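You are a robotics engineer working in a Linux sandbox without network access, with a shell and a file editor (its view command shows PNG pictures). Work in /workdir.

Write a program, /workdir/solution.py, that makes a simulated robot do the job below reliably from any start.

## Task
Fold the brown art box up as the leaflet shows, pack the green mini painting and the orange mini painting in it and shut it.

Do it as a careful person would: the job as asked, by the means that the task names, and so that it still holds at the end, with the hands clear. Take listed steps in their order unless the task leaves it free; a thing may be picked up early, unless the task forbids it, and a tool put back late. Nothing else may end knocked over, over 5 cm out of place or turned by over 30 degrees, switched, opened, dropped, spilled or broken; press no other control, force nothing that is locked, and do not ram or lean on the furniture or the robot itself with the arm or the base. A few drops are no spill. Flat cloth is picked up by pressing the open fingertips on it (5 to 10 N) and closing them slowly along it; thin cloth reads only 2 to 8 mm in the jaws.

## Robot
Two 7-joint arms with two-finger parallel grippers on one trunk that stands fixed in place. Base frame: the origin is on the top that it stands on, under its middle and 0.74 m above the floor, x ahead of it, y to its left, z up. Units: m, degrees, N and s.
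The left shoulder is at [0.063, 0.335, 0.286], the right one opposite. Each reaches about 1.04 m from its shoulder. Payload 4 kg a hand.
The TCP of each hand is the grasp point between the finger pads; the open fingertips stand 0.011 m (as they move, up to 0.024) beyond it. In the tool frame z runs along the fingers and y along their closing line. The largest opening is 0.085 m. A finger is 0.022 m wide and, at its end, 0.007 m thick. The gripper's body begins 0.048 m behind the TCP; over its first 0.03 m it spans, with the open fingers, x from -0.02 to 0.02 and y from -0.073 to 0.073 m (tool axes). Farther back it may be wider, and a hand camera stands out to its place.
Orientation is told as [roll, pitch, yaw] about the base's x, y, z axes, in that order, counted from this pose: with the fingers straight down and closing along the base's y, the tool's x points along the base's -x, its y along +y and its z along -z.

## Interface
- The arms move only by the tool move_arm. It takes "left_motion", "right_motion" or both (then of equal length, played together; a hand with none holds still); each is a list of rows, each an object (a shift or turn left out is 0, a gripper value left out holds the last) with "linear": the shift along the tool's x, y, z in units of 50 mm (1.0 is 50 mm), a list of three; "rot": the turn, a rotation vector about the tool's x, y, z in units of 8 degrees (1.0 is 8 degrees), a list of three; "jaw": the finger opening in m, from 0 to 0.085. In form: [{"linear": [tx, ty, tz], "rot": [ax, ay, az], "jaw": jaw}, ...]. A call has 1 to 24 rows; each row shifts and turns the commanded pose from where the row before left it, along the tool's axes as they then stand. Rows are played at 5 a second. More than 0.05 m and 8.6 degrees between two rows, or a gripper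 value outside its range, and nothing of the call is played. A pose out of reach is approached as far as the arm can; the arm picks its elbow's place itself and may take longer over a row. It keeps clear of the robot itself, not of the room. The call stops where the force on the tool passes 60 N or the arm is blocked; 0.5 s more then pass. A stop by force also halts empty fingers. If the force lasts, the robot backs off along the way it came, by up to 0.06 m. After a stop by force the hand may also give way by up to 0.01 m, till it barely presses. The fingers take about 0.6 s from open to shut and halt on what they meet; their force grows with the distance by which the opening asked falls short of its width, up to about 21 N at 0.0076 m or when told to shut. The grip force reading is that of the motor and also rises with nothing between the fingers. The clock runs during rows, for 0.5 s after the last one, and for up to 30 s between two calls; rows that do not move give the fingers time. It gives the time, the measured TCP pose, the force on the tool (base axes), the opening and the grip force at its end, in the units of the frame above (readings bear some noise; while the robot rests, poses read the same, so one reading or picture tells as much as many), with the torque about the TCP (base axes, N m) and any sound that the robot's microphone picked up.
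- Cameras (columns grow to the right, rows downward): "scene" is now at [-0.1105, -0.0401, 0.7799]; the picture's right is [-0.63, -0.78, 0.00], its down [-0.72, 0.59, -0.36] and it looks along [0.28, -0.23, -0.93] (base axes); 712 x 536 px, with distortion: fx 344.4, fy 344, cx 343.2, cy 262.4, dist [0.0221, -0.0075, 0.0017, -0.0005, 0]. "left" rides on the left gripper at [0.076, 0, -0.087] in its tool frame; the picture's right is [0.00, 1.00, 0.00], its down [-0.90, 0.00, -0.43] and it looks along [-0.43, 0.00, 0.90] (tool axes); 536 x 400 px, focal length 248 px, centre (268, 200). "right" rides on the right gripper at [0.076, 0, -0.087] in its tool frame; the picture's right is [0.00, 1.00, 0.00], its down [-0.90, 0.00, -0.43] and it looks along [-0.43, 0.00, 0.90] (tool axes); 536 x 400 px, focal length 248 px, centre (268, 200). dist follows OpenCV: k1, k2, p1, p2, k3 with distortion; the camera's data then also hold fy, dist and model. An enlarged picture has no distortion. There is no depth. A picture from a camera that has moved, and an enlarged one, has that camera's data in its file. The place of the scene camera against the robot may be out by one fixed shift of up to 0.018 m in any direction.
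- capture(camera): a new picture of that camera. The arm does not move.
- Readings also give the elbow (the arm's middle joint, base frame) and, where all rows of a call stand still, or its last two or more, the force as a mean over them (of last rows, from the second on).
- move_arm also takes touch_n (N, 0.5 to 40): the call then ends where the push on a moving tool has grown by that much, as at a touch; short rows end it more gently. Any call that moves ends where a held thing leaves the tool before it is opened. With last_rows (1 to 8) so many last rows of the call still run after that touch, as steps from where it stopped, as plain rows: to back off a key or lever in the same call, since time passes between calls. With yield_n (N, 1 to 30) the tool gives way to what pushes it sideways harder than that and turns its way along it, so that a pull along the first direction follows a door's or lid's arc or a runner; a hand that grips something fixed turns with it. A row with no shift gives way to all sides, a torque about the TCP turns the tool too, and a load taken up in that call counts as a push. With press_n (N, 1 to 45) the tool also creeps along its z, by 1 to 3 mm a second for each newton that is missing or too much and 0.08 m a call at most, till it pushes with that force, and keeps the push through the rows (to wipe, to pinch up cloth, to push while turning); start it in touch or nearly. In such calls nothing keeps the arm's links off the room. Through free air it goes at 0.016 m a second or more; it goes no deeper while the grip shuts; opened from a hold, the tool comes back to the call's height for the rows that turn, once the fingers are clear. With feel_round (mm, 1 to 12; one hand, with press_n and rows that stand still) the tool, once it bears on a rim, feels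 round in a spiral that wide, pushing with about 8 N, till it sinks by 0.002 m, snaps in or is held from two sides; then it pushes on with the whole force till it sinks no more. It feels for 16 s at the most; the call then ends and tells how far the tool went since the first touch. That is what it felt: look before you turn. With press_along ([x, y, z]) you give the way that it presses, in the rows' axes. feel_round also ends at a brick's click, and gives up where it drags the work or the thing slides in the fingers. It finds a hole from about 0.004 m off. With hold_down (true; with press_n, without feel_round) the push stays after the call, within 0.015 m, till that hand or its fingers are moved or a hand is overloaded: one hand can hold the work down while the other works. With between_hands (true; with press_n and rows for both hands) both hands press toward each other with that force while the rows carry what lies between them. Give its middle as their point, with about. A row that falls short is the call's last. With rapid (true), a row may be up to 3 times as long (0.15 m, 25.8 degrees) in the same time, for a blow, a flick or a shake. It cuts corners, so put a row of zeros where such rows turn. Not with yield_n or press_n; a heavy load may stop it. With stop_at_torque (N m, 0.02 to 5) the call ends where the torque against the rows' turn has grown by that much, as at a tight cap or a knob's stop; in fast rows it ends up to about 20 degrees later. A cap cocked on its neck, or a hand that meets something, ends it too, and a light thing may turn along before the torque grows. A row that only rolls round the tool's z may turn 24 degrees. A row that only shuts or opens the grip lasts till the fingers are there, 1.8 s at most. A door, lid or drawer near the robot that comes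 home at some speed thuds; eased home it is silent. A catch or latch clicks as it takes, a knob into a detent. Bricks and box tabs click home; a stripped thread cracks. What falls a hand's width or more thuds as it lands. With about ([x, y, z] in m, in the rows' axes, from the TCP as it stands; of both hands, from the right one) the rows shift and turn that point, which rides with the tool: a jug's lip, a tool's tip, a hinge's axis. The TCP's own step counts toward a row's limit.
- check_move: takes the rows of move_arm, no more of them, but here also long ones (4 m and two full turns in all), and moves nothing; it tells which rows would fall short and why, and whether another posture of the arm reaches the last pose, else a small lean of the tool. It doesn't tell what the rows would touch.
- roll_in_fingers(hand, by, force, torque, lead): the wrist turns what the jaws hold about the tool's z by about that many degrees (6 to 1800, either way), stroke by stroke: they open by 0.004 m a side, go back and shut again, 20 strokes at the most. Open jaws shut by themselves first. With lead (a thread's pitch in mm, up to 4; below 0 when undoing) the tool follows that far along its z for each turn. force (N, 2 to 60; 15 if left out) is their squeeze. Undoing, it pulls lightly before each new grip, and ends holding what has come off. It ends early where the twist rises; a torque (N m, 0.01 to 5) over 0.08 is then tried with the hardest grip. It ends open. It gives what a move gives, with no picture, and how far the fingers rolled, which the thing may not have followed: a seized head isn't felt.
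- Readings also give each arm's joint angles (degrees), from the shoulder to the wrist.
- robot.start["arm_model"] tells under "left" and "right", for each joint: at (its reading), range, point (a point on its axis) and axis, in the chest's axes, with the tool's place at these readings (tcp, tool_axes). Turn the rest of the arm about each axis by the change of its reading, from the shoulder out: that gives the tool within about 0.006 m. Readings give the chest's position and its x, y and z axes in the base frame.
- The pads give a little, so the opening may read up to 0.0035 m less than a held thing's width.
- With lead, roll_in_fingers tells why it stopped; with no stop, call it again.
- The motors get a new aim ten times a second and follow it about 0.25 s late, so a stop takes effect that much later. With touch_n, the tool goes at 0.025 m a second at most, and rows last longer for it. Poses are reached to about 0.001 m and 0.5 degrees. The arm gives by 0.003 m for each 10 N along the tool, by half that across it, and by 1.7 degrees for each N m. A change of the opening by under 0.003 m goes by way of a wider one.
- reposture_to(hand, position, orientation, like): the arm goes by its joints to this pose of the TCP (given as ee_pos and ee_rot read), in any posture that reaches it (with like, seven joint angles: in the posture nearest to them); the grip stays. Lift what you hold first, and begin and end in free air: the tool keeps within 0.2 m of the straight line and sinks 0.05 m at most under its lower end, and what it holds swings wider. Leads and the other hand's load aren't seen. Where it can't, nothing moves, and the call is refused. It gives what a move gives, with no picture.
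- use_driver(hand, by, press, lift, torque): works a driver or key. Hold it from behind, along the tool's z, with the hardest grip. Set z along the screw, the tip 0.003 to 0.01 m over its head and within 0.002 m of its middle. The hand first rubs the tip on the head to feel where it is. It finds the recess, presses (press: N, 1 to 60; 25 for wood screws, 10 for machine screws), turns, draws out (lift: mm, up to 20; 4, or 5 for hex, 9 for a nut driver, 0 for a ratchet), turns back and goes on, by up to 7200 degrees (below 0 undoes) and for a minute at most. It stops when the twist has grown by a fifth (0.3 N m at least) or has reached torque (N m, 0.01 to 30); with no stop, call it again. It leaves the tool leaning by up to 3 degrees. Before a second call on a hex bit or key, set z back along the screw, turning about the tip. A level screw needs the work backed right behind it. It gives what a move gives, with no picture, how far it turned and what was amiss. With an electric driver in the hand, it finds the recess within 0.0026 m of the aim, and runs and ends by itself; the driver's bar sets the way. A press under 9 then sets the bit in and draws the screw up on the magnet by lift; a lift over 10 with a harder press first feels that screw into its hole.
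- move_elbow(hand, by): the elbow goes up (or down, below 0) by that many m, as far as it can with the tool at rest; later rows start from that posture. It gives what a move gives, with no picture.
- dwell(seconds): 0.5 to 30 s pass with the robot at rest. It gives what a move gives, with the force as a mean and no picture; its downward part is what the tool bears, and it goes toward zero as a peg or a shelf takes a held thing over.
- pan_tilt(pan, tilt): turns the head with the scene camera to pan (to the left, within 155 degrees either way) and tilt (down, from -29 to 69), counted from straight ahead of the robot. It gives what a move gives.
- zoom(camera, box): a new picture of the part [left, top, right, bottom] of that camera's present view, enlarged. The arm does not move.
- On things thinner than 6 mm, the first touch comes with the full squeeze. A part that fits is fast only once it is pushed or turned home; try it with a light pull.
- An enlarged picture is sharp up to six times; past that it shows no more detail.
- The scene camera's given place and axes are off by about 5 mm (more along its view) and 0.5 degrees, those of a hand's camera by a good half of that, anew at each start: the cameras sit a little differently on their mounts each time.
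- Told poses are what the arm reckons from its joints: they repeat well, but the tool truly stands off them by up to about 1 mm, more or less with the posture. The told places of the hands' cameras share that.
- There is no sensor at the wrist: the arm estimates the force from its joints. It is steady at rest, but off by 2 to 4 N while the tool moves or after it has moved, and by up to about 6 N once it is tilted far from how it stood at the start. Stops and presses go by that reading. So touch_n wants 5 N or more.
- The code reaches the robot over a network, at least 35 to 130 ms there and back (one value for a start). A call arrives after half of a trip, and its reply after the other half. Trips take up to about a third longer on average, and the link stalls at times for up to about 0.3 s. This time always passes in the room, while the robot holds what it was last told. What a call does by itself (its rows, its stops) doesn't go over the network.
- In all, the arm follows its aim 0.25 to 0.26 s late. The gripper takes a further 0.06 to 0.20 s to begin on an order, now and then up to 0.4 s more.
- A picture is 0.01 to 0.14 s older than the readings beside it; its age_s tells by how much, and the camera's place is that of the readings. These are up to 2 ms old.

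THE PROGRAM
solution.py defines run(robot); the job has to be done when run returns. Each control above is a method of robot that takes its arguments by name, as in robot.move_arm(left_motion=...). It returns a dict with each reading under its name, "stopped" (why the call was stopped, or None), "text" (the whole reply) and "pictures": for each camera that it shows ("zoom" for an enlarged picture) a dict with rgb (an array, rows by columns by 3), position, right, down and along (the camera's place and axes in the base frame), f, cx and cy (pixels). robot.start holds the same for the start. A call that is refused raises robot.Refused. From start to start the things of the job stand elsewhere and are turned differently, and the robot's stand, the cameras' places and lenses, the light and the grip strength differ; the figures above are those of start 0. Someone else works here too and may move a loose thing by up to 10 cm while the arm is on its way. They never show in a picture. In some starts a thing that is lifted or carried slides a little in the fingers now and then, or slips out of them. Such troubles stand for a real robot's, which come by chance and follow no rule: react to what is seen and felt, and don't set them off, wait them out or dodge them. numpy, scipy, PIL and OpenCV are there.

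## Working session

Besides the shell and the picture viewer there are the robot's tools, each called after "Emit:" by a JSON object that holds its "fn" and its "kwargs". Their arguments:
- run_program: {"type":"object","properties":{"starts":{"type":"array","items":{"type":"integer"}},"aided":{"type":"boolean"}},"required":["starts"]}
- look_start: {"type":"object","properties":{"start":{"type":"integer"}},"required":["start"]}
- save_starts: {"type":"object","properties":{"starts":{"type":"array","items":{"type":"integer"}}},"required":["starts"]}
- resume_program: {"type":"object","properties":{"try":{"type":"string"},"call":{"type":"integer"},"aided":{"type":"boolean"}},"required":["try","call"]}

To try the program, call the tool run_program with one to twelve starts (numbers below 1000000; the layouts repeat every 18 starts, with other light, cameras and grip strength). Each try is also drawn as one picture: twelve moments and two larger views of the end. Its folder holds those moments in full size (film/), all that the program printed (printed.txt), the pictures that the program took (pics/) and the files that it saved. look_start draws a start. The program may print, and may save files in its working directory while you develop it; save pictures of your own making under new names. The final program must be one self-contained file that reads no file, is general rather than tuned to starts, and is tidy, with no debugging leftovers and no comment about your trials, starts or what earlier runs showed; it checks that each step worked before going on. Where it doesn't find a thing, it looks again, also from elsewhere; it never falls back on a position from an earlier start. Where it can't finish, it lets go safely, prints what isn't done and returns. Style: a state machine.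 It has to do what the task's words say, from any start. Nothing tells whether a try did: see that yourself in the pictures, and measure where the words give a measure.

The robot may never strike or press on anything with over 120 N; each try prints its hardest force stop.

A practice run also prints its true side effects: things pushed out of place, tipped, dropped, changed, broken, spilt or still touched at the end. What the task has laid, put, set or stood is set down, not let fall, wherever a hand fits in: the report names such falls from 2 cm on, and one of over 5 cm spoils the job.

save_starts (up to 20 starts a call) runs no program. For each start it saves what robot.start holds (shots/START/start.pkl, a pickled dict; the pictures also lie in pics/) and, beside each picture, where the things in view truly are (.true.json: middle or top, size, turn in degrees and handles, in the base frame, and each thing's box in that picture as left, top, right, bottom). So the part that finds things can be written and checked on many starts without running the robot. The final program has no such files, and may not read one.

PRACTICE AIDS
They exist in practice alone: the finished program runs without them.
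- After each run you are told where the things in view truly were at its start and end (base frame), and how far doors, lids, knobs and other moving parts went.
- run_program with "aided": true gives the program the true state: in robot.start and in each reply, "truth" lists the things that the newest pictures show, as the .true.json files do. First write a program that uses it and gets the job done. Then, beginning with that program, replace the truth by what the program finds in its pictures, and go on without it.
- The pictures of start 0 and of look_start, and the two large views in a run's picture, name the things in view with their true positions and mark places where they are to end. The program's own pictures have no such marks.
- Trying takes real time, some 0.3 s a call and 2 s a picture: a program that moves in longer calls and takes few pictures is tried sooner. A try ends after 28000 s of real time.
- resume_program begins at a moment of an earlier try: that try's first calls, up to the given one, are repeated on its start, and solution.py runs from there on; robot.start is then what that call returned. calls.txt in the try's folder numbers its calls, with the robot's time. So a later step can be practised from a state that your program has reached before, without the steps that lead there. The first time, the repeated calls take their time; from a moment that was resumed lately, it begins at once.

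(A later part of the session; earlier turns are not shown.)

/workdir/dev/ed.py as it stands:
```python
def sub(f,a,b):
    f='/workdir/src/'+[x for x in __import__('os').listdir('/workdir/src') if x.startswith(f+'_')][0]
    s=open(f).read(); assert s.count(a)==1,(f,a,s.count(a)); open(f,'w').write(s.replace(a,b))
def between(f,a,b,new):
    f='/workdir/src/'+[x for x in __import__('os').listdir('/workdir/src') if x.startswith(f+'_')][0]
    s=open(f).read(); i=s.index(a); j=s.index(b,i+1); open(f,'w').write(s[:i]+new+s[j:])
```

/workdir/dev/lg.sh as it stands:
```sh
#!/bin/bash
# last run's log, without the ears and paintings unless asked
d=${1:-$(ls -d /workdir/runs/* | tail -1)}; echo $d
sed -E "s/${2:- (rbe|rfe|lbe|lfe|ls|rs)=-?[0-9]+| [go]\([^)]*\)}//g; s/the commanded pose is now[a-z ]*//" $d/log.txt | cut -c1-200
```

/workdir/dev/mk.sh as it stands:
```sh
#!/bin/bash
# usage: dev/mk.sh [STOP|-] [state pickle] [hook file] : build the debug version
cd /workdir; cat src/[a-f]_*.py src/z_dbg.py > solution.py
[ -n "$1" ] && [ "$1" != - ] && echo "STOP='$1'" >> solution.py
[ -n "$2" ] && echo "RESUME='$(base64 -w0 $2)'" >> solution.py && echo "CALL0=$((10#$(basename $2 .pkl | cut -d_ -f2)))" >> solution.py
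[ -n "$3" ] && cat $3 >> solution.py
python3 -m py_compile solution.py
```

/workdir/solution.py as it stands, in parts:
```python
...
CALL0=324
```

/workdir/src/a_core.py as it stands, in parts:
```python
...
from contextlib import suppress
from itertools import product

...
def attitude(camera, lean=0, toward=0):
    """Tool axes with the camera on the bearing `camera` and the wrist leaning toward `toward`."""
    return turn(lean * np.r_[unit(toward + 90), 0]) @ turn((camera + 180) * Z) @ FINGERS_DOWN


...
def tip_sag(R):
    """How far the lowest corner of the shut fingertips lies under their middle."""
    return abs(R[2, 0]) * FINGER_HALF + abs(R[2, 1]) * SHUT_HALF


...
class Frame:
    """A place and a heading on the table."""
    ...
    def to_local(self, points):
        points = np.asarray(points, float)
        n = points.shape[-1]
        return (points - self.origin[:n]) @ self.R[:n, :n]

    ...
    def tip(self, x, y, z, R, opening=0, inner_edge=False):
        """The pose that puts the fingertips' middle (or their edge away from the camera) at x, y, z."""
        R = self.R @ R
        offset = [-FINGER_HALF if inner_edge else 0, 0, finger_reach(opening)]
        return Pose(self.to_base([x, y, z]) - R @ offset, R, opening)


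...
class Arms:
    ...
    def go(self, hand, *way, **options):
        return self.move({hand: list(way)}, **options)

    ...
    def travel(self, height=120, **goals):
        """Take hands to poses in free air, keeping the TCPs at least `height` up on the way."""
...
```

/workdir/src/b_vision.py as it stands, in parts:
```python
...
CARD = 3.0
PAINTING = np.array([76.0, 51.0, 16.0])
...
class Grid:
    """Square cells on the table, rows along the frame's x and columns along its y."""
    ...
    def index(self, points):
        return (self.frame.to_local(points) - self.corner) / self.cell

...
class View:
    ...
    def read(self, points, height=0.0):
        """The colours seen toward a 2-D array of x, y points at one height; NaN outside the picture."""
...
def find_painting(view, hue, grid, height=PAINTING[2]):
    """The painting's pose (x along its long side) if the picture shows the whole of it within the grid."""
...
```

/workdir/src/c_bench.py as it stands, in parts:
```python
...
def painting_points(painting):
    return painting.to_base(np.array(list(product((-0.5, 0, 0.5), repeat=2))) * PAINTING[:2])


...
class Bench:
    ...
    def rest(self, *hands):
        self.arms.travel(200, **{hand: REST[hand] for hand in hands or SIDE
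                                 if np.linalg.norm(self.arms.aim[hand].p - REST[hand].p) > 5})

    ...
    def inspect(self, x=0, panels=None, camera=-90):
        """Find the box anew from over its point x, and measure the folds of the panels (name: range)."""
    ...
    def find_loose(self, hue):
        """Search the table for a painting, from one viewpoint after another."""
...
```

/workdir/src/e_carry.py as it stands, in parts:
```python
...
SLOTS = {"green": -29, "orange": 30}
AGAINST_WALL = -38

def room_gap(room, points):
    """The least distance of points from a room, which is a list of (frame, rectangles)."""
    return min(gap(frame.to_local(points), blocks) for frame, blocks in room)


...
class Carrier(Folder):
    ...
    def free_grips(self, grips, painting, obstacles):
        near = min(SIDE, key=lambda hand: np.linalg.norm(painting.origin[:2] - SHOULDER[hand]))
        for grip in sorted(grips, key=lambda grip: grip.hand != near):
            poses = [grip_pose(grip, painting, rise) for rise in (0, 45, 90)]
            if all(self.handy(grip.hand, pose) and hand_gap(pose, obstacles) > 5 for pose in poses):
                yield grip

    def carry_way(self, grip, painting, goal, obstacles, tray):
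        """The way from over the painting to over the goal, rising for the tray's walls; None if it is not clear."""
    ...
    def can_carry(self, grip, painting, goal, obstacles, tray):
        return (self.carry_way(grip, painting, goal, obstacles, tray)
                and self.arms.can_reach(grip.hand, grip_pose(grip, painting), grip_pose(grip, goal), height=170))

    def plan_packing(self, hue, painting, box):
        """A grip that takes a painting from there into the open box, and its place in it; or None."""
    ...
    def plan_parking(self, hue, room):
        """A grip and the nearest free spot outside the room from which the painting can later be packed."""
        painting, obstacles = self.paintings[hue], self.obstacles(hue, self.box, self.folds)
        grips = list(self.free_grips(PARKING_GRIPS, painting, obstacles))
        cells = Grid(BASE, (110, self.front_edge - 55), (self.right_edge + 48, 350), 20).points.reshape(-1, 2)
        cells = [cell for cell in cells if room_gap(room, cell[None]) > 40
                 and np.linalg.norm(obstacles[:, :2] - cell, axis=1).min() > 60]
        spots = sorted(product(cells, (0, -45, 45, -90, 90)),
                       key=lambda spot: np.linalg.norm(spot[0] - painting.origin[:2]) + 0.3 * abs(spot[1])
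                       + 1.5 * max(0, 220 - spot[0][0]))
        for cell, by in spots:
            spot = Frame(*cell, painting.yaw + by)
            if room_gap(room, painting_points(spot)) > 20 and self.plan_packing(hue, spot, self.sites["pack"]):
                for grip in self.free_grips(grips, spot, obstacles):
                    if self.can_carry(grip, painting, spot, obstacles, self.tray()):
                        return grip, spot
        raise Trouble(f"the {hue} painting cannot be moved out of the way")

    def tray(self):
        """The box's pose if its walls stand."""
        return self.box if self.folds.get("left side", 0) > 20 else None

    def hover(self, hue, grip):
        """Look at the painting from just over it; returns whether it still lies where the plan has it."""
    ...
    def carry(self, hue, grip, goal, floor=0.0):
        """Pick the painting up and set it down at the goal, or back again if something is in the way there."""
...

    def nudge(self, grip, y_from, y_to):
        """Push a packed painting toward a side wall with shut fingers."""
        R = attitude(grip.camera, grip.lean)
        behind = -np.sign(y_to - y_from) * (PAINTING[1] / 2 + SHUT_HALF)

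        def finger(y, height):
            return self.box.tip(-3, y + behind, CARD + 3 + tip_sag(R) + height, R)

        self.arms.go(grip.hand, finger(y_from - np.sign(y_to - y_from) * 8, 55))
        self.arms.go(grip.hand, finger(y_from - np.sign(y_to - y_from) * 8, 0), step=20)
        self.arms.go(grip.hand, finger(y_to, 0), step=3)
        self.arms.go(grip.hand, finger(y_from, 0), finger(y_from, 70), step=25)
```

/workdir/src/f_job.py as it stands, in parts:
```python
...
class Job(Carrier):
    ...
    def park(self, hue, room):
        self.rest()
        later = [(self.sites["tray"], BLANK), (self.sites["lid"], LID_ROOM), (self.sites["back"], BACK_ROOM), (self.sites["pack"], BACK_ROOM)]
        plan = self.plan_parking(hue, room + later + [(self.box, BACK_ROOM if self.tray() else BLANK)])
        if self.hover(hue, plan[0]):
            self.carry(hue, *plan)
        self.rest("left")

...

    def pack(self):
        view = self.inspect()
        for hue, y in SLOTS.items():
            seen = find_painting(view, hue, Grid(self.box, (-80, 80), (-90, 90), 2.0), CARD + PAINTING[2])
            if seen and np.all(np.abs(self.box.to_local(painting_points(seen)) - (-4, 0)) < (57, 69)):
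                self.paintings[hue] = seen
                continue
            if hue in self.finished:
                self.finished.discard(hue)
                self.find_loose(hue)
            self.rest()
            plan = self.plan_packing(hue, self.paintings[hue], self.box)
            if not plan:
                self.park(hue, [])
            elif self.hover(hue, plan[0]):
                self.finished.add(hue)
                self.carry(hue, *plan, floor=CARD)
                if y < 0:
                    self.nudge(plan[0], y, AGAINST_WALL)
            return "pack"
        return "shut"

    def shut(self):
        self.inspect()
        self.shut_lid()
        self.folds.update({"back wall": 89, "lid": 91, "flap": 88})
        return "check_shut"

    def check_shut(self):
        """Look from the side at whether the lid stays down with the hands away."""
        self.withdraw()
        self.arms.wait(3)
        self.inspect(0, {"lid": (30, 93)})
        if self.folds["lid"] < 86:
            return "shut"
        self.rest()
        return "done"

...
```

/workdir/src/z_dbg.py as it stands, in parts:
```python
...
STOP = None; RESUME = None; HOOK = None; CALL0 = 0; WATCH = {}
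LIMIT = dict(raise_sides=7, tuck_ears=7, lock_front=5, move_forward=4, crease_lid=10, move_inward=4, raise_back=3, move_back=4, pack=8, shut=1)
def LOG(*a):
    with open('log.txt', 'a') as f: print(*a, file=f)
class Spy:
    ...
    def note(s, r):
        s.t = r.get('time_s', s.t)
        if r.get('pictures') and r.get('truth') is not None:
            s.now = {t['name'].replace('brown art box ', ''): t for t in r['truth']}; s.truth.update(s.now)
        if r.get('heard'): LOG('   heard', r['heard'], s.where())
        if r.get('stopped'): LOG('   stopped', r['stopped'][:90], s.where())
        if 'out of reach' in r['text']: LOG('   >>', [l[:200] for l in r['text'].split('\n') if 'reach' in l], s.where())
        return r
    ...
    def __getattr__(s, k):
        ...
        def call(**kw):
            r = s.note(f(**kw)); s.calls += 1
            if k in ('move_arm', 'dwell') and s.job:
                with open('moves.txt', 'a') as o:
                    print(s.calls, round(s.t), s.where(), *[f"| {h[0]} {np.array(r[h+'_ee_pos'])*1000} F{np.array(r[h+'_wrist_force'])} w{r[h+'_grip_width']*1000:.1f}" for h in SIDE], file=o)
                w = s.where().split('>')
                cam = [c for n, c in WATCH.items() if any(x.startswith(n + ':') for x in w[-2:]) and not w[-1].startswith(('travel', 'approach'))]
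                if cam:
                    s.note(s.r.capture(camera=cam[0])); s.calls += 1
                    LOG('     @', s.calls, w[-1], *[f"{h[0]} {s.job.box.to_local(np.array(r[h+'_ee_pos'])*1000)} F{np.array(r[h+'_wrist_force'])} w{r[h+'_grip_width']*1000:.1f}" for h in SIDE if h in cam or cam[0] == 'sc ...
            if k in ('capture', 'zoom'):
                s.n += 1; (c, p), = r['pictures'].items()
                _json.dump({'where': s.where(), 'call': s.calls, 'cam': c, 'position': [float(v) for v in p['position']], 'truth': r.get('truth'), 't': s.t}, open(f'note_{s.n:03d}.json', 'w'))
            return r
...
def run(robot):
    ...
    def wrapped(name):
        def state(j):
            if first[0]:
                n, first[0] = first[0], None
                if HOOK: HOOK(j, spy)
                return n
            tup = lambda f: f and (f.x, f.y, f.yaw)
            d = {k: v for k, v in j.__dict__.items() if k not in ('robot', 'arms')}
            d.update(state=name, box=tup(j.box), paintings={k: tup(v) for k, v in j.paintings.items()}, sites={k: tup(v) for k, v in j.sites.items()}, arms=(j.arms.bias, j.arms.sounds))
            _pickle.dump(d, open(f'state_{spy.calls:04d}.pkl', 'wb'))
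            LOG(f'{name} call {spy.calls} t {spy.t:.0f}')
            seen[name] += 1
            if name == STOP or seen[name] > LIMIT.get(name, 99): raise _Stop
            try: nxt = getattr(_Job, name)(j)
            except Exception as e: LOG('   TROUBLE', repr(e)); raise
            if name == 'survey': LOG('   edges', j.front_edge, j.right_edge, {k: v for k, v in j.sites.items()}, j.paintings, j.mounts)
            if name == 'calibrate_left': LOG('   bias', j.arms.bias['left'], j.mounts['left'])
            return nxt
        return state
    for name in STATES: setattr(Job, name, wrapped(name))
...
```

View /tmp/m.png

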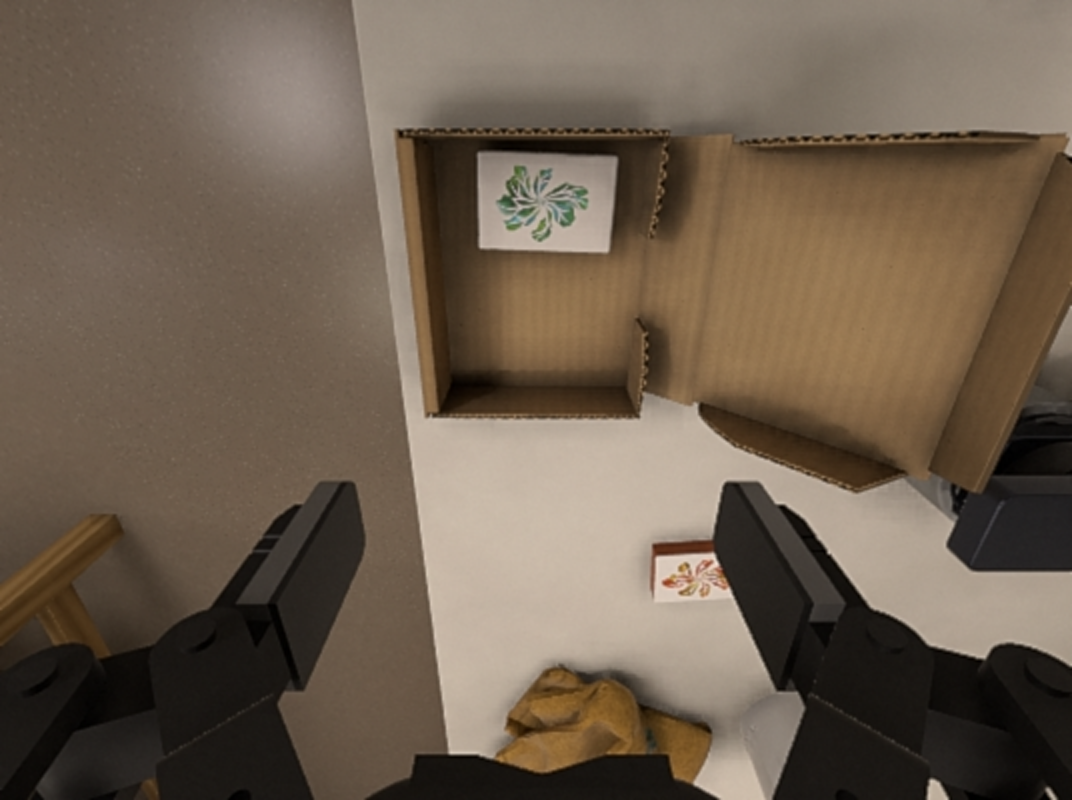

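```bash
cd /workdir; python3 - <<'E'
exec(open('/workdir/dev/ed.py').read())
between('e','    def nudge','self.arms.go(grip.hand, finger(y_from - np.sign(y_to - y_from) * 8, 55))','''    def nudge(self, grip, painting):
        """Push the first painting toward the right wall with shut fingers, to leave room for the second."""
        R = attitude(grip.camera, grip.lean)
        x, y = self.box.to_local(painting.origin[:2])

        def finger(at, height):
            return self.box.tip(x, at + PAINTING[1] / 2 + FINGER_BACK, CARD + 3 + tip_sag(R) + height, R)

        ''')
s=open('/workdir/src/e_carry.py').read(); i=s.index('self.arms.go(grip.hand, finger(y_from - np.sign(y_to - y_from) * 8, 55))')
s=s[:i]+'''self.arms.travel(100, **{grip.hand: finger(y + 8, 55)})
        if not self.arms.go(grip.hand, finger(y + 8, 0), step=10, touch_n=9):
            self.arms.go(grip.hand, finger(AGAINST_WALL, 0), step=3)
        self.arms.go(grip.hand, finger(y + 4, 0), finger(y + 4, 70), step=25)


'''
s=s.replace('AGAINST_WALL = -38','AGAINST_WALL = -40.5\nFINGER_BACK = 13.0      # how thick a finger is at the height of a painting\'s face')
open('/workdir/src/e_carry.py','w').write(s)
sub('e','''        for cell, by in spots:
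            spot = Frame(*cell, painting.yaw + by)
            if room_gap(room, painting_points(spot)) > 20 and self.plan_packing(hue, spot, self.sites["pack"]):
                for grip in self.free_grips(grips, spot, obstacles):
                    if self.can_carry(grip, painting, spot, obstacles, self.tray()):
                        return grip, spot
''','''        spots = (Frame(*cell, painting.yaw + by) for cell, by in spots if grips)
        for spot in islice((spot for spot in spots if room_gap(room, painting_points(spot)) > 20), 250):
            for grip in self.free_grips(grips, spot, obstacles):
                if self.carry_way(grip, painting, spot, obstacles, self.tray()):
                    if not self.plan_packing(hue, spot, self.sites["pack"]):
                        break
                    if self.can_carry(grip, painting, spot, obstacles, self.tray()):
                        return grip, spot
''')
sub('a','from itertools import product','from itertools import islice, product')
between('f','    def pack(self)','    def shut(self)','''    def pack(self):
        view = self.inspect()
        for hue, y in SLOTS.items():
            if f"{hue} packed" in self.finished:
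                continue
            seen = find_painting(view, hue, Grid(self.box, (-80, 80), (-90, 90), 2.0), CARD + PAINTING[2])
            if seen and np.all(np.abs(self.box.to_local(painting_points(seen))) < (66, 78)):
                self.paintings[hue] = seen
                self.finished.add(f"{hue} packed")
                continue
            if hue in self.finished:
                self.finished.discard(hue)
                self.find_loose(hue)
            self.rest()
            plan = self.plan_packing(hue, self.paintings[hue], self.box)
            if not plan:
                self.park(hue, [])
            elif self.hover(hue, plan[0]):
                self.finished.add(hue)
                self.carry(hue, *plan, floor=CARD)
                if y < 0:
                    self.nudge(plan[0], plan[1])
            return "pack"
        return "shut"

''')
sub('z',"            except Exception as e: LOG('   TROUBLE', repr(e)); raise\n","""            except Exception as e:
                LOG('   TROUBLE', repr(e)); seen['trouble'] += 1
                if seen['trouble'] > LIMIT['trouble']: raise _Stop
                raise
""")
sub('z',"LIMIT = dict(","LIMIT = dict(trouble=2, ")
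sub('z',"            r = s.note(f(**kw)); s.calls += 1\n","            r = s.note(f(**kw)); s.calls += 1\n            if s.calls > CALL0 + 700: raise _Stop\n")
E
dev/mk.sh - runs/047_start2/state_0339.pkl
```

```text
(no output)
```

Emit:
{"fn": "resume_program", "kwargs": {"try": "047_start2", "call": 339, "aided": true}}

```text
start 2: the program ran to its end; ended at 748 s after 66 calls; force stops 0; side effects: none; picture: runs/048_start2/film.png
truly, at the start (base frame, m): brown art box middle [0.233, -0.123, 0.002], turned 120.0 degrees; green mini painting middle [0.259, -0.344, 0.008], turned 53.0 degrees; brown art box inside top [0.231, -0.124, 0.003], turned 120.0 degrees; orange mini painting middle [0.178, 0.122, 0.008], turned 95.0 degrees; brown art box inner wall middle [0.351, -0.054, 0.002], turned to 0.0 degrees (shut 90.0, open 0.0); brown art box wall top middle [0.33, -0.066, 0.002], turned to -0.0 degrees (shut 90.0, open 0.0); brown art box front wall middle [0.309, -0.079, 0.002], turned to -0.0 degrees (shut 90.0, open 0.0); brown art box left front ear middle [0.36, -0.162, 0.002], turned to -0.0 degrees (shut 90.0, open 0.0); brown art box right front ear middle [0.261, 0.007, 0.002], turned to -0.0 degrees (shut 90.0, open 0.0); brown art box left side middle [0.282, -0.208, 0.002], turned to 0.0 degrees (shut 90.0, open 0.0); brown art box right side middle [0.183, -0.038, 0.002], turned to 0.0 degrees (shut 90.0, open 0.0); brown art box back wall middle [0.156, -0.168, 0.002], turned to -0.0 degrees (shut 90.0, open 0.0); brown art box left back ear middle [0.206, -0.252, 0.002], turned to 0.0 degrees (shut 90.0, open 0.0); brown art box right back ear middle [0.108, -0.083, 0.002], turned to 0.0 degrees (shut 90.0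, open 0.0); brown art box lid middle [0.085, -0.21, 0.002], turned to -0.0 degrees (shut 90.0, open 0.0); brown art box left lid wing middle [0.127, -0.287, 0.002], turned to 0.0 degrees (shut 90.0, open 0.0)
truly, at the end (base frame, m): brown art box middle [0.313, -0.116, 0.002], turned 90.0 degrees; brown art box inside top [0.312, -0.116, 0.003], turned 90.0 degrees; orange mini painting middle [0.308, -0.085, 0.011], turned 89.0 degrees; yellow t-shirt middle [0.244, 0.363, 0.022], its own corners (two of the hem, then the upper outer ends) [[0.294, 0.386, 0.003], [0.24, 0.357, 0.002], [0.212, 0.425, 0.001], [0.288, 0.248, 0.002]], the middle of its top edge [0.199, 0.328, 0.002], 22% lying open; brown art box left side middle [0.313, -0.192, 0.023], turned to 89.5 degrees (shut 90.0, open 0.0)
truly, parts that move: brown art box inner wall turns from 90 (shut) to 0 (open) degrees: 0 at the start, 0 to 90.8 on the way, 90.8 at the end; brown art box wall top turns from 90 (shut) to 0 (open) degrees: -0 at the start, -0 to 89.9 on the way, 88.3 at the end; brown art box front wall turns from 90 (shut) to 0 (open) degrees: -0 at the start, -0 to 89.5 on the way, 89.3 at the end; brown art box left front ear turns from 90 (shut) to 0 (open) degrees: -0 at the start, -0 to 89.5 on the way, 89.5 at the end; brown art box right front ear turns from 90 (shut) to 0 (open) degrees: -0 at the start, -0 to 89.5 on the way, 89.5 at the end; brown art box left side turns from 90 (shut) to 0 (open) degrees: 0 at the start, 0 to 89.5 on the way, 89.5 at the end; brown art box right side turns from 90 (shut) to 0 (open) degrees: 0 at the start, 0 to 89.3 on the way, 89.3 at the end; brown art box back wall turns from 90 (shut) to 0 (open) degrees: -0 at the start, -0 to 90.6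 on the way, 87.1 at the end
The box is folded, packed and shut.
```

```bash
cd /workdir; dev/lg.sh "" " (rbe|rfe|lbe|lfe|ls|rs|fw|iw|wt)=-?[0-9]+"
```

```text
/workdir/runs/048_start2
pack call 339 t 608
   saw 311.6,-114.6,-0.3 | true rlw=90 l=4 lf=60 llw=90 box 312,-116,0 t0 g(259,-344,8,-37,t0) o(178,122,8,5,t0)
   carry green Grip(hand='right', turn=0, camera=0, lean=15) (260.2, -345.5) mm, -37.0 degrees -> (308.5, -143.6) mm, -0.3 degrees | true bw=41 rlw=90 l=4 lf=60 llw=90 box 312,-116,0 t0 g(259,-344,8,-
   stopped stopped in row 10 (right hand): the force on the tool changed by as much as was asked; the pack:1382>carry:1524>carry:1101>lower_load:1084
pack call 359 t 643
   saw 311.5,-114.3,-0.2 | true rlw=90 l=4 lf=60 llw=90 box 312,-116,0 t0 g(306,-155,11,-3,t0) o(178,122,8,5,t0)
   carry orange Grip(hand='left', turn=0, camera=0, lean=15) (179.0, 123.3) mm, 5.0 degrees -> (308.6, -84.3) mm, -0.2 degrees | true bw=41 rlw=90 l=4 lf=60 llw=90 box 312,-116,0 t0 g(306,-155,11,-3,t
   stopped stopped in row 11 (left hand): the force on the tool changed by as much as was asked; the  pack:1382>carry:1524>carry:1101>lower_load:1084
pack call 375 t 674
   saw 311.8,-113.6,-0.0 | true bw=41 rlw=90 l=4 lf=60 llw=90 box 312,-115,0 t0 g(306,-155,11,-3,t0) o(307,-85,11,0,t0)
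shut call 379 t 682
   saw 311.9,-113.7,-0.1 | true bw=41 rlw=90 l=4 lf=60 llw=90 box 312,-115,0 t0 g(306,-155,11,-3,t0) o(307,-85,11,0,t0)
check_shut call 399 t 729
   saw 312.4,-113.9,-0.0 lid=86 | true bw=87 rlw=90 l=94 lf=86 llw=90 box 313,-116,0 t0 g(307,-155,11,-3,t0) o(308,-85,11,-1,t0)
end t 748
```

View /workdir/runs/048_start2/film.png

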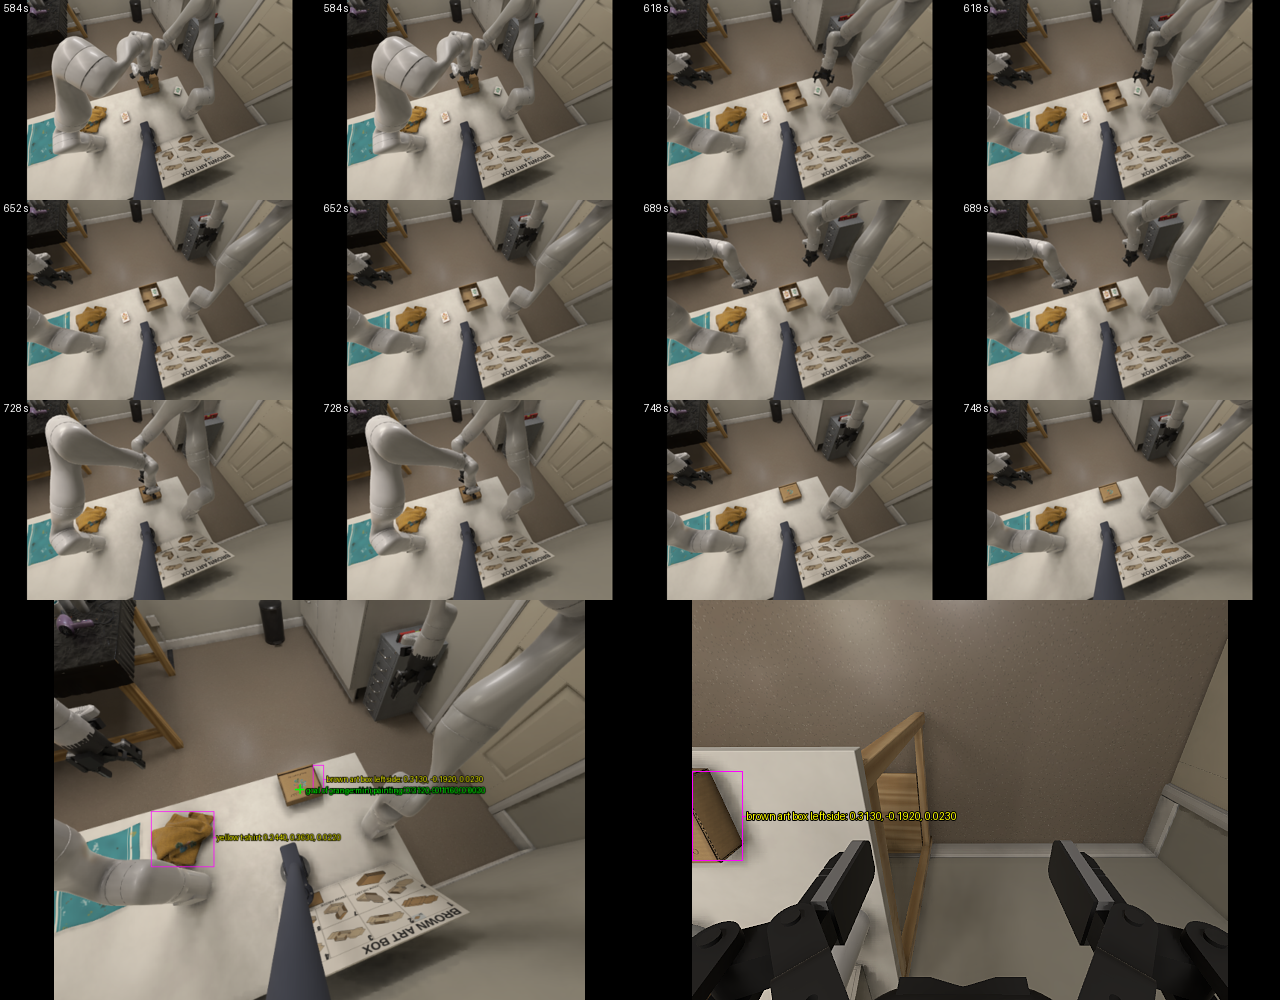

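```bash
cd /workdir; grep -E "shut" runs/048_start2/moves.txt | sed 's/shut:[0-9]*>//' | cut -c1-190; python3 dev/ov.py runs/048_start2 410
```

```text
380 684 inspect:1521>inspect:657>look_down:620>travel:237 | l [341.1 145.1 173.6] F[ 2.2 -1.5 -1.4] w0.0 | r [ 311.8 -103.9  231.1] F[-0.1  0.3 -0.1] w84.7
382 689 shut_lid:945>approach:734>stand_by:630>travel:237 | l [341.3 145.1 173.8] F[ 1.  -2.2  0. ] w0.0 | r [ 420.3 -313.7  173.1] F[-1.5 -0.1  1.7] w0.0
383 693 shut_lid:945>approach:735>travel:237 | l [  98.8 -114.4  203.7] F[ 1.6 -0.2  0. ] w0.0 | r [ 420.2 -313.8  173.2] F[-1.3 -0.3  1.1] w0.0
384 695 shut_lid:945>approach:736>travel:237 | l [  99.6 -113.3  203.9] F[ 1.2 -1.3 -0.1] w0.0 | r [ 397.8 -113.5   97.1] F[ 0.2 -0.3  0.8] w0.0
385 697 shut_lid:946 | l [  98.9 -113.8  108.5] F[ 1.8 -1.1  0. ] w0.0 | r [ 398.2 -114.3   66.5] F[ 0.2 -1.8  1.1] w0.0
386 698 shut_lid:947 | l [  99.1 -113.7  109.1] F[ 1.  -0.9 -0.2] w0.0 | r [ 399.6 -113.6   60.8] F[ 1.2 -3.4 12. ] w0.0
387 701 shut_lid:948 | l [ 249.9 -113.7  168.3] F[ 1.  -1.3  0.1] w0.0 | r [ 399.7 -113.5   60.7] F[ 1.1 -3.3 11.9] w0.0
388 704 shut_lid:949 | l [ 263.8 -113.4   93.3] F[ 0.7 -0.5  2.9] w0.0 | r [ 399.8 -113.4   60.5] F[ 1.3 -2.9 11.4] w0.0
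389 706 shut_lid:950 | l [ 263.4 -113.3   93. ] F[1.4 0.1 1.4] w0.0 | r [ 423.8 -114.1  130.1] F[-0.8 -1.2  0.6] w0.0
390 707 shut_lid:951 | l [ 268.4 -113.7   86.6] F[ 1.8 -0.6  3.5] w0.0 | r [ 423.6 -113.8  129.6] F[-0.9 -1.1  0.6] w0.0
391 709 shut_lid:952 | l [ 268.5 -113.8   86.4] F[ 1.6 -0.3  3.3] w0.0 | r [ 390.7 -113.7  111. ] F[-1.  -0.3  1.6] w0.0
392 711 shut_lid:953 | l [ 267.3 -114.    86.3] F[-1.6 -0.8  1.2] w0.0 | r [ 378.5 -113.9  100.3] F[2.7 0.2 1.4] w0.0
393 715 shut_lid:955 | l [ 271.8 -114.    76.7] F[ 0.2 -0.7  5.3] w0.0 | r [ 386.6 -113.4   69.8] F[-0.2 -0.1  0.9] w0.0
394 717 shut_lid:957 | l [ 272.1 -114.1   76.5] F[-0.5 -0.6  4.4] w0.0 | r [ 408.6 -114.3  100.2] F[0.  0.5 0.2] w0.0
395 719 shut_lid:958 | l [ 273.  -114.2   69.4] F[ 0.6 -1.3  5.8] w0.0 | r [ 408.6 -114.2  100.1] F[0.1 0.4 0.5] w0.0
396 721 shut_lid:961 | l [ 273.  -114.2   69.3] F[ 0.5 -1.7  5.5] w0.0 | r [ 373.1 -113.9   75. ] F[-1.  -0.6  1.1] w0.0
397 723 shut_lid:962 | l [ 273.1 -114.2   69.2] F[ 0.9 -1.4  5.2] w0.0 | r [ 373.6 -113.8   71.9] F[-4.7 -3.  20.9] w0.0
398 728 shut_lid:963>wait:157 | l [ 273.2 -114.1   69.2] F[ 1.2 -1.2  5.5] w0.0 | r [ 373.8 -113.7   71.9] F[-4.7 -3.2 20.9] w0.0
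399 729 shut_lid:964 | l [ 272.7 -113.6   99.7] F[ 1.5 -2.  -1.2] w0.0 | r [ 373.8 -113.5  100.6] F[-0.1 -0.4 -0.3] w0.0
400 732 check_withdraw:637>stand_by:630>travel:237 | l [ 272.7 -113.7   99.8] F[ 0.7 -0.8 -0.7] w0.0 | r [ 420.3 -314.1  173.3] F[-1.2  1.7 -0.4] w0.0
401 734 check_withdraw:637>stand_by:630>travel:237 | l [341.7 146.5 173.6] F[ 1.6 -1.2 -0.5] w0.0 | r [ 420.4 -313.6  173.2] F[-0.8  1.8 -0.2] w0.0
402 738 check_wait:157 | l [341.7 146.1 173.5] F[ 1.8 -0.9 -1. ] w0.0 | r [ 420.4 -313.7  173.2] F[-0.9  1.6 -0.1] w0.0
403 741 check_inspect:1521>inspect:657>look_down:620>travel:237 | l [341.7 146.  173.5] F[ 1.4 -1.4 -0.5] w0.0 | r [ 312.  -103.9  230.8] F[-0.6 -0.7  0.3] w84.7
405 748 check_rest:624>travel:237 | l [401.1 380.2 262. ] F[ 1.1 -1.6  0.4] w85.1 | r [ 420.3 -559.9  260.1] F[-1.6  1.4  0.7] w84.7
404 runs/048_start2/pics/462_right.png {'wall top': 88.3, 'left wing': 90.0, 'flap': 85.7, 'lid': 93.8, 'right wing': 89.9, 'inner wall': 90.8, 'left side': 89.3, 'front wall': 89.3, 'left front ear': 89.5, 'left back ear': 88.7, 'right side': 89.5, 'right back ear': 91.3, 'back wall': 87.1}
```

```bash
cd /workdir; python3 - <<'E'
exec(open('/workdir/dev/ed.py').read())
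sub('f','{"back wall": 89, "lid": 91, "flap": 88}','{"back wall": 87, "lid": 93, "flap": 86}')
sub('f','{"lid": (30, 93)})\n        if self.folds["lid"] < 86:','{"lid": (30, 95)})\n        if self.folds["lid"] < 84:')
E
dev/mk.sh -
```

```text
(no output)
```

Emit:
{"fn": "run_program", "kwargs": {"starts": [15,8,0], "aided": true}}

```text
start 15: the program ran to its end; ended at 400 s after 184 calls; force stops 0; side effects: none; picture: runs/049_start15/film.png
truly, at the start (base frame, m): brown art box middle [0.262, -0.5, 0.002], turned 73.0 degrees; green mini painting middle [0.131, -0.662, 0.008], turned -2.0 degrees; brown art box inside top [0.261, -0.5, 0.003], turned 73.0 degrees; orange mini painting middle [0.203, -0.21, 0.008], turned -63.0 degrees; brown art box left back ear middle [0.15, -0.568, 0.002], turned to 0.0 degrees (shut 90.0, open 0.0); brown art box left side middle [0.233, -0.594, 0.002], turned to 0.0 degrees (shut 90.0, open 0.0); brown art box left lid wing middle [0.07, -0.533, 0.002], turned to 0.0 degrees (shut 90.0, open 0.0); yellow t-shirt middle [0.294, 0.013, 0.022], its own corners (two of the hem, then the upper outer ends) [[0.344, 0.036, 0.003], [0.29, 0.007, 0.002], [0.262, 0.075, 0.001], [0.338, -0.102, 0.002]], the middle of its top edge [0.249, -0.022, 0.002], 22% lying open; brown art box left front ear middle [0.319, -0.621, 0.002], turned to -0.0 degrees (shut 90.0, open 0.0); box leaflet middle [-0.128, -0.475, 0.133], turned 90.0 degrees
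truly, at the end (base frame, m): brown art box middle [0.379, -0.307, 0.002], turned 91.0 degrees; green mini painting middle [0.131, -0.662, 0.008], turned -2.0 degrees; brown art box inside top [0.377, -0.307, 0.003], turned 91.0 degrees; orange mini painting middle [0.23, -0.686, 0.008], turned -63.0 degrees; brown art box right back ear middle [0.315, -0.254, 0.025], turned to 90.3 degrees (shut 90.0, open 0.0); brown art box left back ear middle [0.317, -0.361, 0.024], turned to 91.6 degrees (shut 90.0, open 0.0); brown art box back wall middle [0.29, -0.308, 0.002], turned to 0.1 degrees (shut 90.0, open 0.0); brown art box right side middle [0.377, -0.228, 0.023], turned to 84.8 degrees (shut 90.0, open 0.0); brown art box left side middle [0.38, -0.384, 0.023], turned to 86.4 degrees (shut 90.0, open 0.0); brown art box inner wall middle [0.516, -0.304, 0.002], turned to -0.0 degrees (shut 90.0, open 0.0); brown art box wall top middle [0.492, -0.305, 0.002], turned to -0.0 degrees (shut 90.0, open 0.0); brown art box right front ear middle [0.442, -0.254, 0.025], turned to 88.8 degrees (shut 90.0, open 0.0); brown art box left front ear middle [0.443, -0.356, 0.025], turned to 88.9 degrees (shut 90.0, open 0.0); brown art box front wall middle [0.467, -0.305, 0.002], turned to 0.1 degrees (shut 90.0, open 0.0); brown art box lid middle [0.207, -0.31, 0.002], turned to -0.1 degrees (shut 90.0, open 0.0); brown art box right lid wing middle [0.203, -0.222, 0.002], turned to 0.2 degrees (shut 90.0, open 0.0)
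truly, parts that move: brown art box left back ear turns from 90 (shut) to 0 (open) degrees: 0 at the start, -38.5 to 157.6 on the way, 91.6 at the end; brown art box left side turns from 90 (shut) to 0 (open) degrees: 0 at the start, 0 to 149.1 on the way, 86.4 at the end; brown art box left lid wing turns from 90 (shut) to 0 (open) degrees: 0 at the start, 0 to 0.2 on the way, 0.2 at the end; brown art box left front ear turns from 90 (shut) to 0 (open) degrees: -0 at the start, -38.5 to 152.6 on the way, 88.9 at the end; brown art box inner wall turns from 90 (shut) to 0 (open) degrees: 0 at the start, 0 to 0 on the way, -0 at the end; brown art box wall top turns from 90 (shut) to 0 (open) degrees: -0 at the start, -0 to -0 on the way, -0 at the end; brown art box front wall turns from 90 (shut) to 0 (open) degrees: -0 at the start, -0 to 0.1 on the way, 0.1 at the end; brown art box right front ear turns from 90 (shut) to 0 (open) degrees: -0 at the start, -27 to 152.5 on the way, 88.8 at the end
Trouble in lock_front: a move stopped: out of reach
Trouble in lock_front: a move stopped: out of reach
stopped at None

start 8: the program ran to its end; ended at 781 s after 395 calls; force stops 0; side effects: none; picture: runs/049_start8/film.png
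truly, at the start (base frame, m): brown art box middle [0.279, -0.41, 0.002], turned 82.0 degrees; green mini painting middle [0.151, -0.579, 0.008], turned -110.0 degrees; brown art box inside top [0.277, -0.41, 0.003], turned 82.0 degrees; orange mini painting middle [0.245, -0.082, 0.008], turned 76.0 degrees; yellow t-shirt middle [0.294, 0.113, 0.022], its own corners (two of the hem, then the upper outer ends) [[0.344, 0.136, 0.003], [0.29, 0.107, 0.002], [0.262, 0.175, 0.001], [0.338, -0.002, 0.002]], the middle of its top edge [0.249, 0.078, 0.002], 22% lying open; brown art box right side middle [0.292, -0.313, 0.002], turned to 0.0 degrees (shut 90.0, open 0.0); brown art box right front ear middle [0.382, -0.325, 0.002], turned to -0.0 degrees (shut 90.0, open 0.0); brown art box left back ear middle [0.179, -0.496, 0.002], turned to 0.0 degrees (shut 90.0, open 0.0); brown art box left lid wing middle [0.095, -0.474, 0.002], turned to 0.0 degrees (shut 90.0, open 0.0); brown art box right back ear middle [0.205, -0.301, 0.002], turned to 0.0 degrees (shut 90.0, open 0.0)
truly, at the end (base frame, m): brown art box middle [0.363, -0.115, 0.002], turned 90.0 degrees; green mini painting middle [0.36, -0.155, 0.011], turned -89.0 degrees; brown art box inside top [0.362, -0.115, 0.003], turned 90.0 degrees; orange mini painting middle [0.36, -0.085, 0.011], turned 89.0 degrees; yellow t-shirt middle [0.294, 0.113, 0.022], its own corners (two of the hem, then the upper outer ends) [[0.344, 0.136, 0.003], [0.29, 0.107, 0.002], [0.262, 0.175, 0.001], [0.338, -0.002, 0.002]], the middle of its top edge [0.249, 0.078, 0.002], 22% lying open; brown art box left side middle [0.363, -0.192, 0.023], turned to 89.1 degrees (shut 90.0, open 0.0); brown art box left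 lid wing middle [0.359, -0.187, 0.028], turned to 89.8 degrees (shut 90.0, open 0.0)
truly, parts that move: brown art box right side turns from 90 (shut) to 0 (open) degrees: 0 at the start, 0 to 147.1 on the way, 89.1 at the end; brown art box right front ear turns from 90 (shut) to 0 (open) degrees: -0 at the start, -29.7 to 151.2 on the way, 89.5 at the end; brown art box left back ear turns from 90 (shut) to 0 (open) degrees: 0 at the start, -44 to 155.5 on the way, 89.4 at the end; brown art box left lid wing turns from 90 (shut) to 0 (open) degrees: 0 at the start, 0 to 155.2 on the way, 89.8 at the end; brown art box right back ear turns from 90 (shut) to 0 (open) degrees: 0 at the start, -29.6 to 154.6 on the way, 89.4 at the end; brown art box left front ear turns from 90 (shut) to 0 (open) degrees: -0 at the start, -44 to 151.2 on the way, 89.5 at the end; brown art box inner wall turns from 90 (shut) to 0 (open) degrees: 0 at the start, 0 to 104.2 on the way, 95.4 at the end; brown art box wall top turns from 90 (shut) to 0 (open) degrees: -0 at the start, -0 to 98.9 on the way, 83.6 at the end
The box is folded, packed and shut.

start 0: the program ran to its end; ended at 903 s after 460 calls; force stops 0; side effects: none; picture: runs/049_start0/film.png
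truly, at the start (base frame, m): brown art box middle [0.232, -0.256, 0.002], turned 114.0 degrees; green mini painting middle [0.256, -0.433, 0.008], turned 68.0 degrees; brown art box inside top [0.23, -0.257, 0.003], turned 114.0 degrees; orange mini painting middle [0.205, -0.031, 0.008], turned 145.0 degrees; brown art box left front ear middle [0.354, -0.309, 0.002], turned to -0.0 degrees (shut 90.0, open 0.0); brown art box left side middle [0.272, -0.346, 0.002], turned to 0.0 degrees (shut 90.0, open 0.0); brown art box inner wall middle [0.358, -0.201, 0.002], turned to 0.0 degrees (shut 90.0, open 0.0); brown art box wall top middle [0.336, -0.21, 0.002], turned to -0.0 degrees (shut 90.0, open 0.0); brown art box left back ear middle [0.191, -0.381, 0.002], turned to 0.0 degrees (shut 90.0, open 0.0); brown art box right front ear middle [0.275, -0.13, 0.002], turned to -0.0 degrees (shut 90.0, open 0.0); brown art box front wall middle [0.313, -0.22, 0.002], turned to -0.0 degrees (shut 90.0, open 0.0)
truly, at the end (base frame, m): brown art box middle [0.31, -0.115, 0.002], turned 90.0 degrees; green mini painting middle [0.305, -0.159, 0.011], turned 90.0 degrees; brown art box inside top [0.309, -0.115, 0.003], turned 90.0 degrees; yellow t-shirt middle [0.244, 0.263, 0.022], its own corners (two of the hem, then the upper outer ends) [[0.294, 0.286, 0.003], [0.24, 0.257, 0.002], [0.212, 0.325, 0.001], [0.288, 0.148, 0.002]], the middle of its top edge [0.199, 0.228, 0.002], 22% lying open
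truly, parts that move: brown art box left front ear turns from 90 (shut) to 0 (open) degrees: -0 at the start, -41.9 to 155.1 on the way, 89.5 at the end; brown art box left side turns from 90 (shut) to 0 (open) degrees: 0 at the start, 0 to 149.9 on the way, 89.1 at the end; brown art box inner wall turns from 90 (shut) to 0 (open) degrees: 0 at the start, 0 to 111.6 on the way, 96.5 at the end; brown art box wall top turns from 90 (shut) to 0 (open) degrees: -0 at the start, -0 to 98.7 on the way, 82.5 at the end; brown art box left back ear turns from 90 (shut) to 0 (open) degrees: 0 at the start, -41.8 to 155 on the way, 89.4 at the end; brown art box right front ear turns from 90 (shut) to 0 (open) degrees: -0 at the start, -49.3 to 150.9 on the way, 89.5 at the end; brown art box front wall turns from 90 (shut) to 0 (open) degrees: -0 at the start, -0 to 90.7 on the way, 89.4 at the end; brown art box back wall turns from 90 (shut) to 0 (open) degrees: -0 at the start, -0.3 to 90.6 on the way, 87 at the end
Trouble in place_blank: the green painting is not between the fingers
The box is folded, packed and shut.
```

```bash
cd /workdir; cat > dev/sm.sh <<'E'
#!/bin/bash
# short log: states on one line, and only the unusual events
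for d in "$@"; do echo "== $d"; python3 - $d <<'P'
import sys,re
L=open(sys.argv[1]+'/log.txt').read().split('\n'); out=[]; last=None
for l in L:
    m=re.match(r'(\w+) call (\d+) t (\d+)',l)
    if m:
        if m[1]!=last: out.append(f'{m[1]}@{m[2]}')
        else: out[-1]+='+'
        last=m[1]
    elif 'TROUBLE' in l or '>>' in l or ('stopped' in l and 'lower_load' not in l and 'gather_front' not in l) or ('heard' in l and 'click' not in l): out.append('\n'+l[:210]+'\n'); last=None
    elif 'heard' in l: out.append('['+l.split('heard ')[1].split(' lock')[0]+']'); last=None
    elif l.startswith('end'): out.append(l)
print(' '.join(out)); s=[l for l in L if 'saw' in l]
if s: print(s[-1][:260])
P
done
E
chmod +x dev/sm.sh; dev/sm.sh runs/049_*
```

```text
== runs/049_start0
survey@0 place_blank@8 
   TROUBLE Trouble('the green painting is not between the fingers')
 place_blank@24++++++++++ calibrate_left@100 raise_sides@109++++ tuck_ears@148++++ lock_front@186++ [click, click] lock_front@280 move_forward@284+ crease_lid@294++++++ move_inward@354 raise_back@356+ move_back@381+ pack@393++ shut@432 check_shut@452 end t 903
   saw 308.3,-114.3,0.3 lid=88 | true bw=87 fw=89 iw=96 rlw=88 l=93 lf=86 lbe=89 lfe=90 llw=90 ls=89 wt=82 box 310,-115,0 t0 g(305,-159,11,0,t0) o(305,-87,11,0,t0)
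== runs/049_start15
survey@0 place_blank@8+++++++ calibrate_left@65 raise_sides@74++++ tuck_ears@112++++ lock_front@149 
   >> ['right hand out of reach, approached as far as the arm can: row 9 (row 9: the arm would meet the other arm; short by 0.007 m and 1.0 degrees)'] lock_front:1308>curl_front:833>approach:736>travel:237
 
   TROUBLE Trouble('a move stopped: out of reach')
 
   >> ['right hand out of reach, approached as far as the arm can: row 1 (row 1: the arm would meet the other arm; short by 0.011 m and 0.0 degrees)'] let_go:1415
 
   >> ['left hand out of reach, approached as far as the arm can: row 1 (row 1: the arm would meet the other arm; short by 0.016 m and 0.0 degrees)'] let_go:1415
 
   >> ['right hand out of reach, approached as far as the arm can: row 1 (row 1: the arm would meet the other arm; short by 0.032 m and 0.0 degrees)'] let_go:1418>rest:624>travel:237
 lock_front@163 
   >> ['right hand out of reach, approached as far as the arm can: row 9 (row 9: the arm would meet the other arm; short by 0.007 m and 1.0 degrees)'] lock_front:1308>curl_front:833>approach:736>travel:237
 
   TROUBLE Trouble('a move stopped: out of reach')
 
   >> ['right hand out of reach, approached as far as the arm can: row 1 (row 1: the arm would meet the other arm; short by 0.011 m and 0.0 degrees)'] let_go:1415
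 
   >> ['left hand out of reach, approached as far as the arm can: row 1 (row 1: the arm would meet the other arm; short by 0.017 m and 0.0 degrees)'] let_go:1415
 
   >> ['right hand out of reach, approached as far as the arm can: row 1 (row 1: the arm would meet the other arm; short by 0.026 m and 0.0 degrees)'] let_go:1418>rest:624>travel:237
 lock_front@178 
   >> ['right hand out of reach, approached as far as the arm can: row 9 (row 9: the arm would meet the other arm; short by 0.01 m and 1.0 degrees)'] lock_front:1308>curl_front:833>approach:736>travel:237
 
   TROUBLE Trouble('a move stopped: out of reach')
 end t 400
   saw 379.4,-308.0,0.7 front wall=0 | true rbe=92 rfe=89 rs=86 lbe=90 lfe=89 ls=85 box 379,-307,1 t0 g(131,-662,8,88,t0) o(230,-686,8,27,t0)
== runs/049_start8
survey@0 place_blank@12++++++++ calibrate_left@75 raise_sides@85++++ tuck_ears@123++++ lock_front@159+ [click, click] lock_front@213 move_forward@217+ crease_lid@229++++++ move_inward@287+ raise_back@299+ move_back@321+ pack@331++ shut@369 check_shut@389 end t 781
   saw 362.3,-113.5,-0.0 lid=88 | true bw=87 fw=89 iw=95 rlw=90 l=93 lf=86 lbe=89 lfe=90 llw=90 ls=89 wt=84 box 363,-115,0 t0 g(360,-155,11,1,t0) o(360,-85,11,-1,t0)
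```

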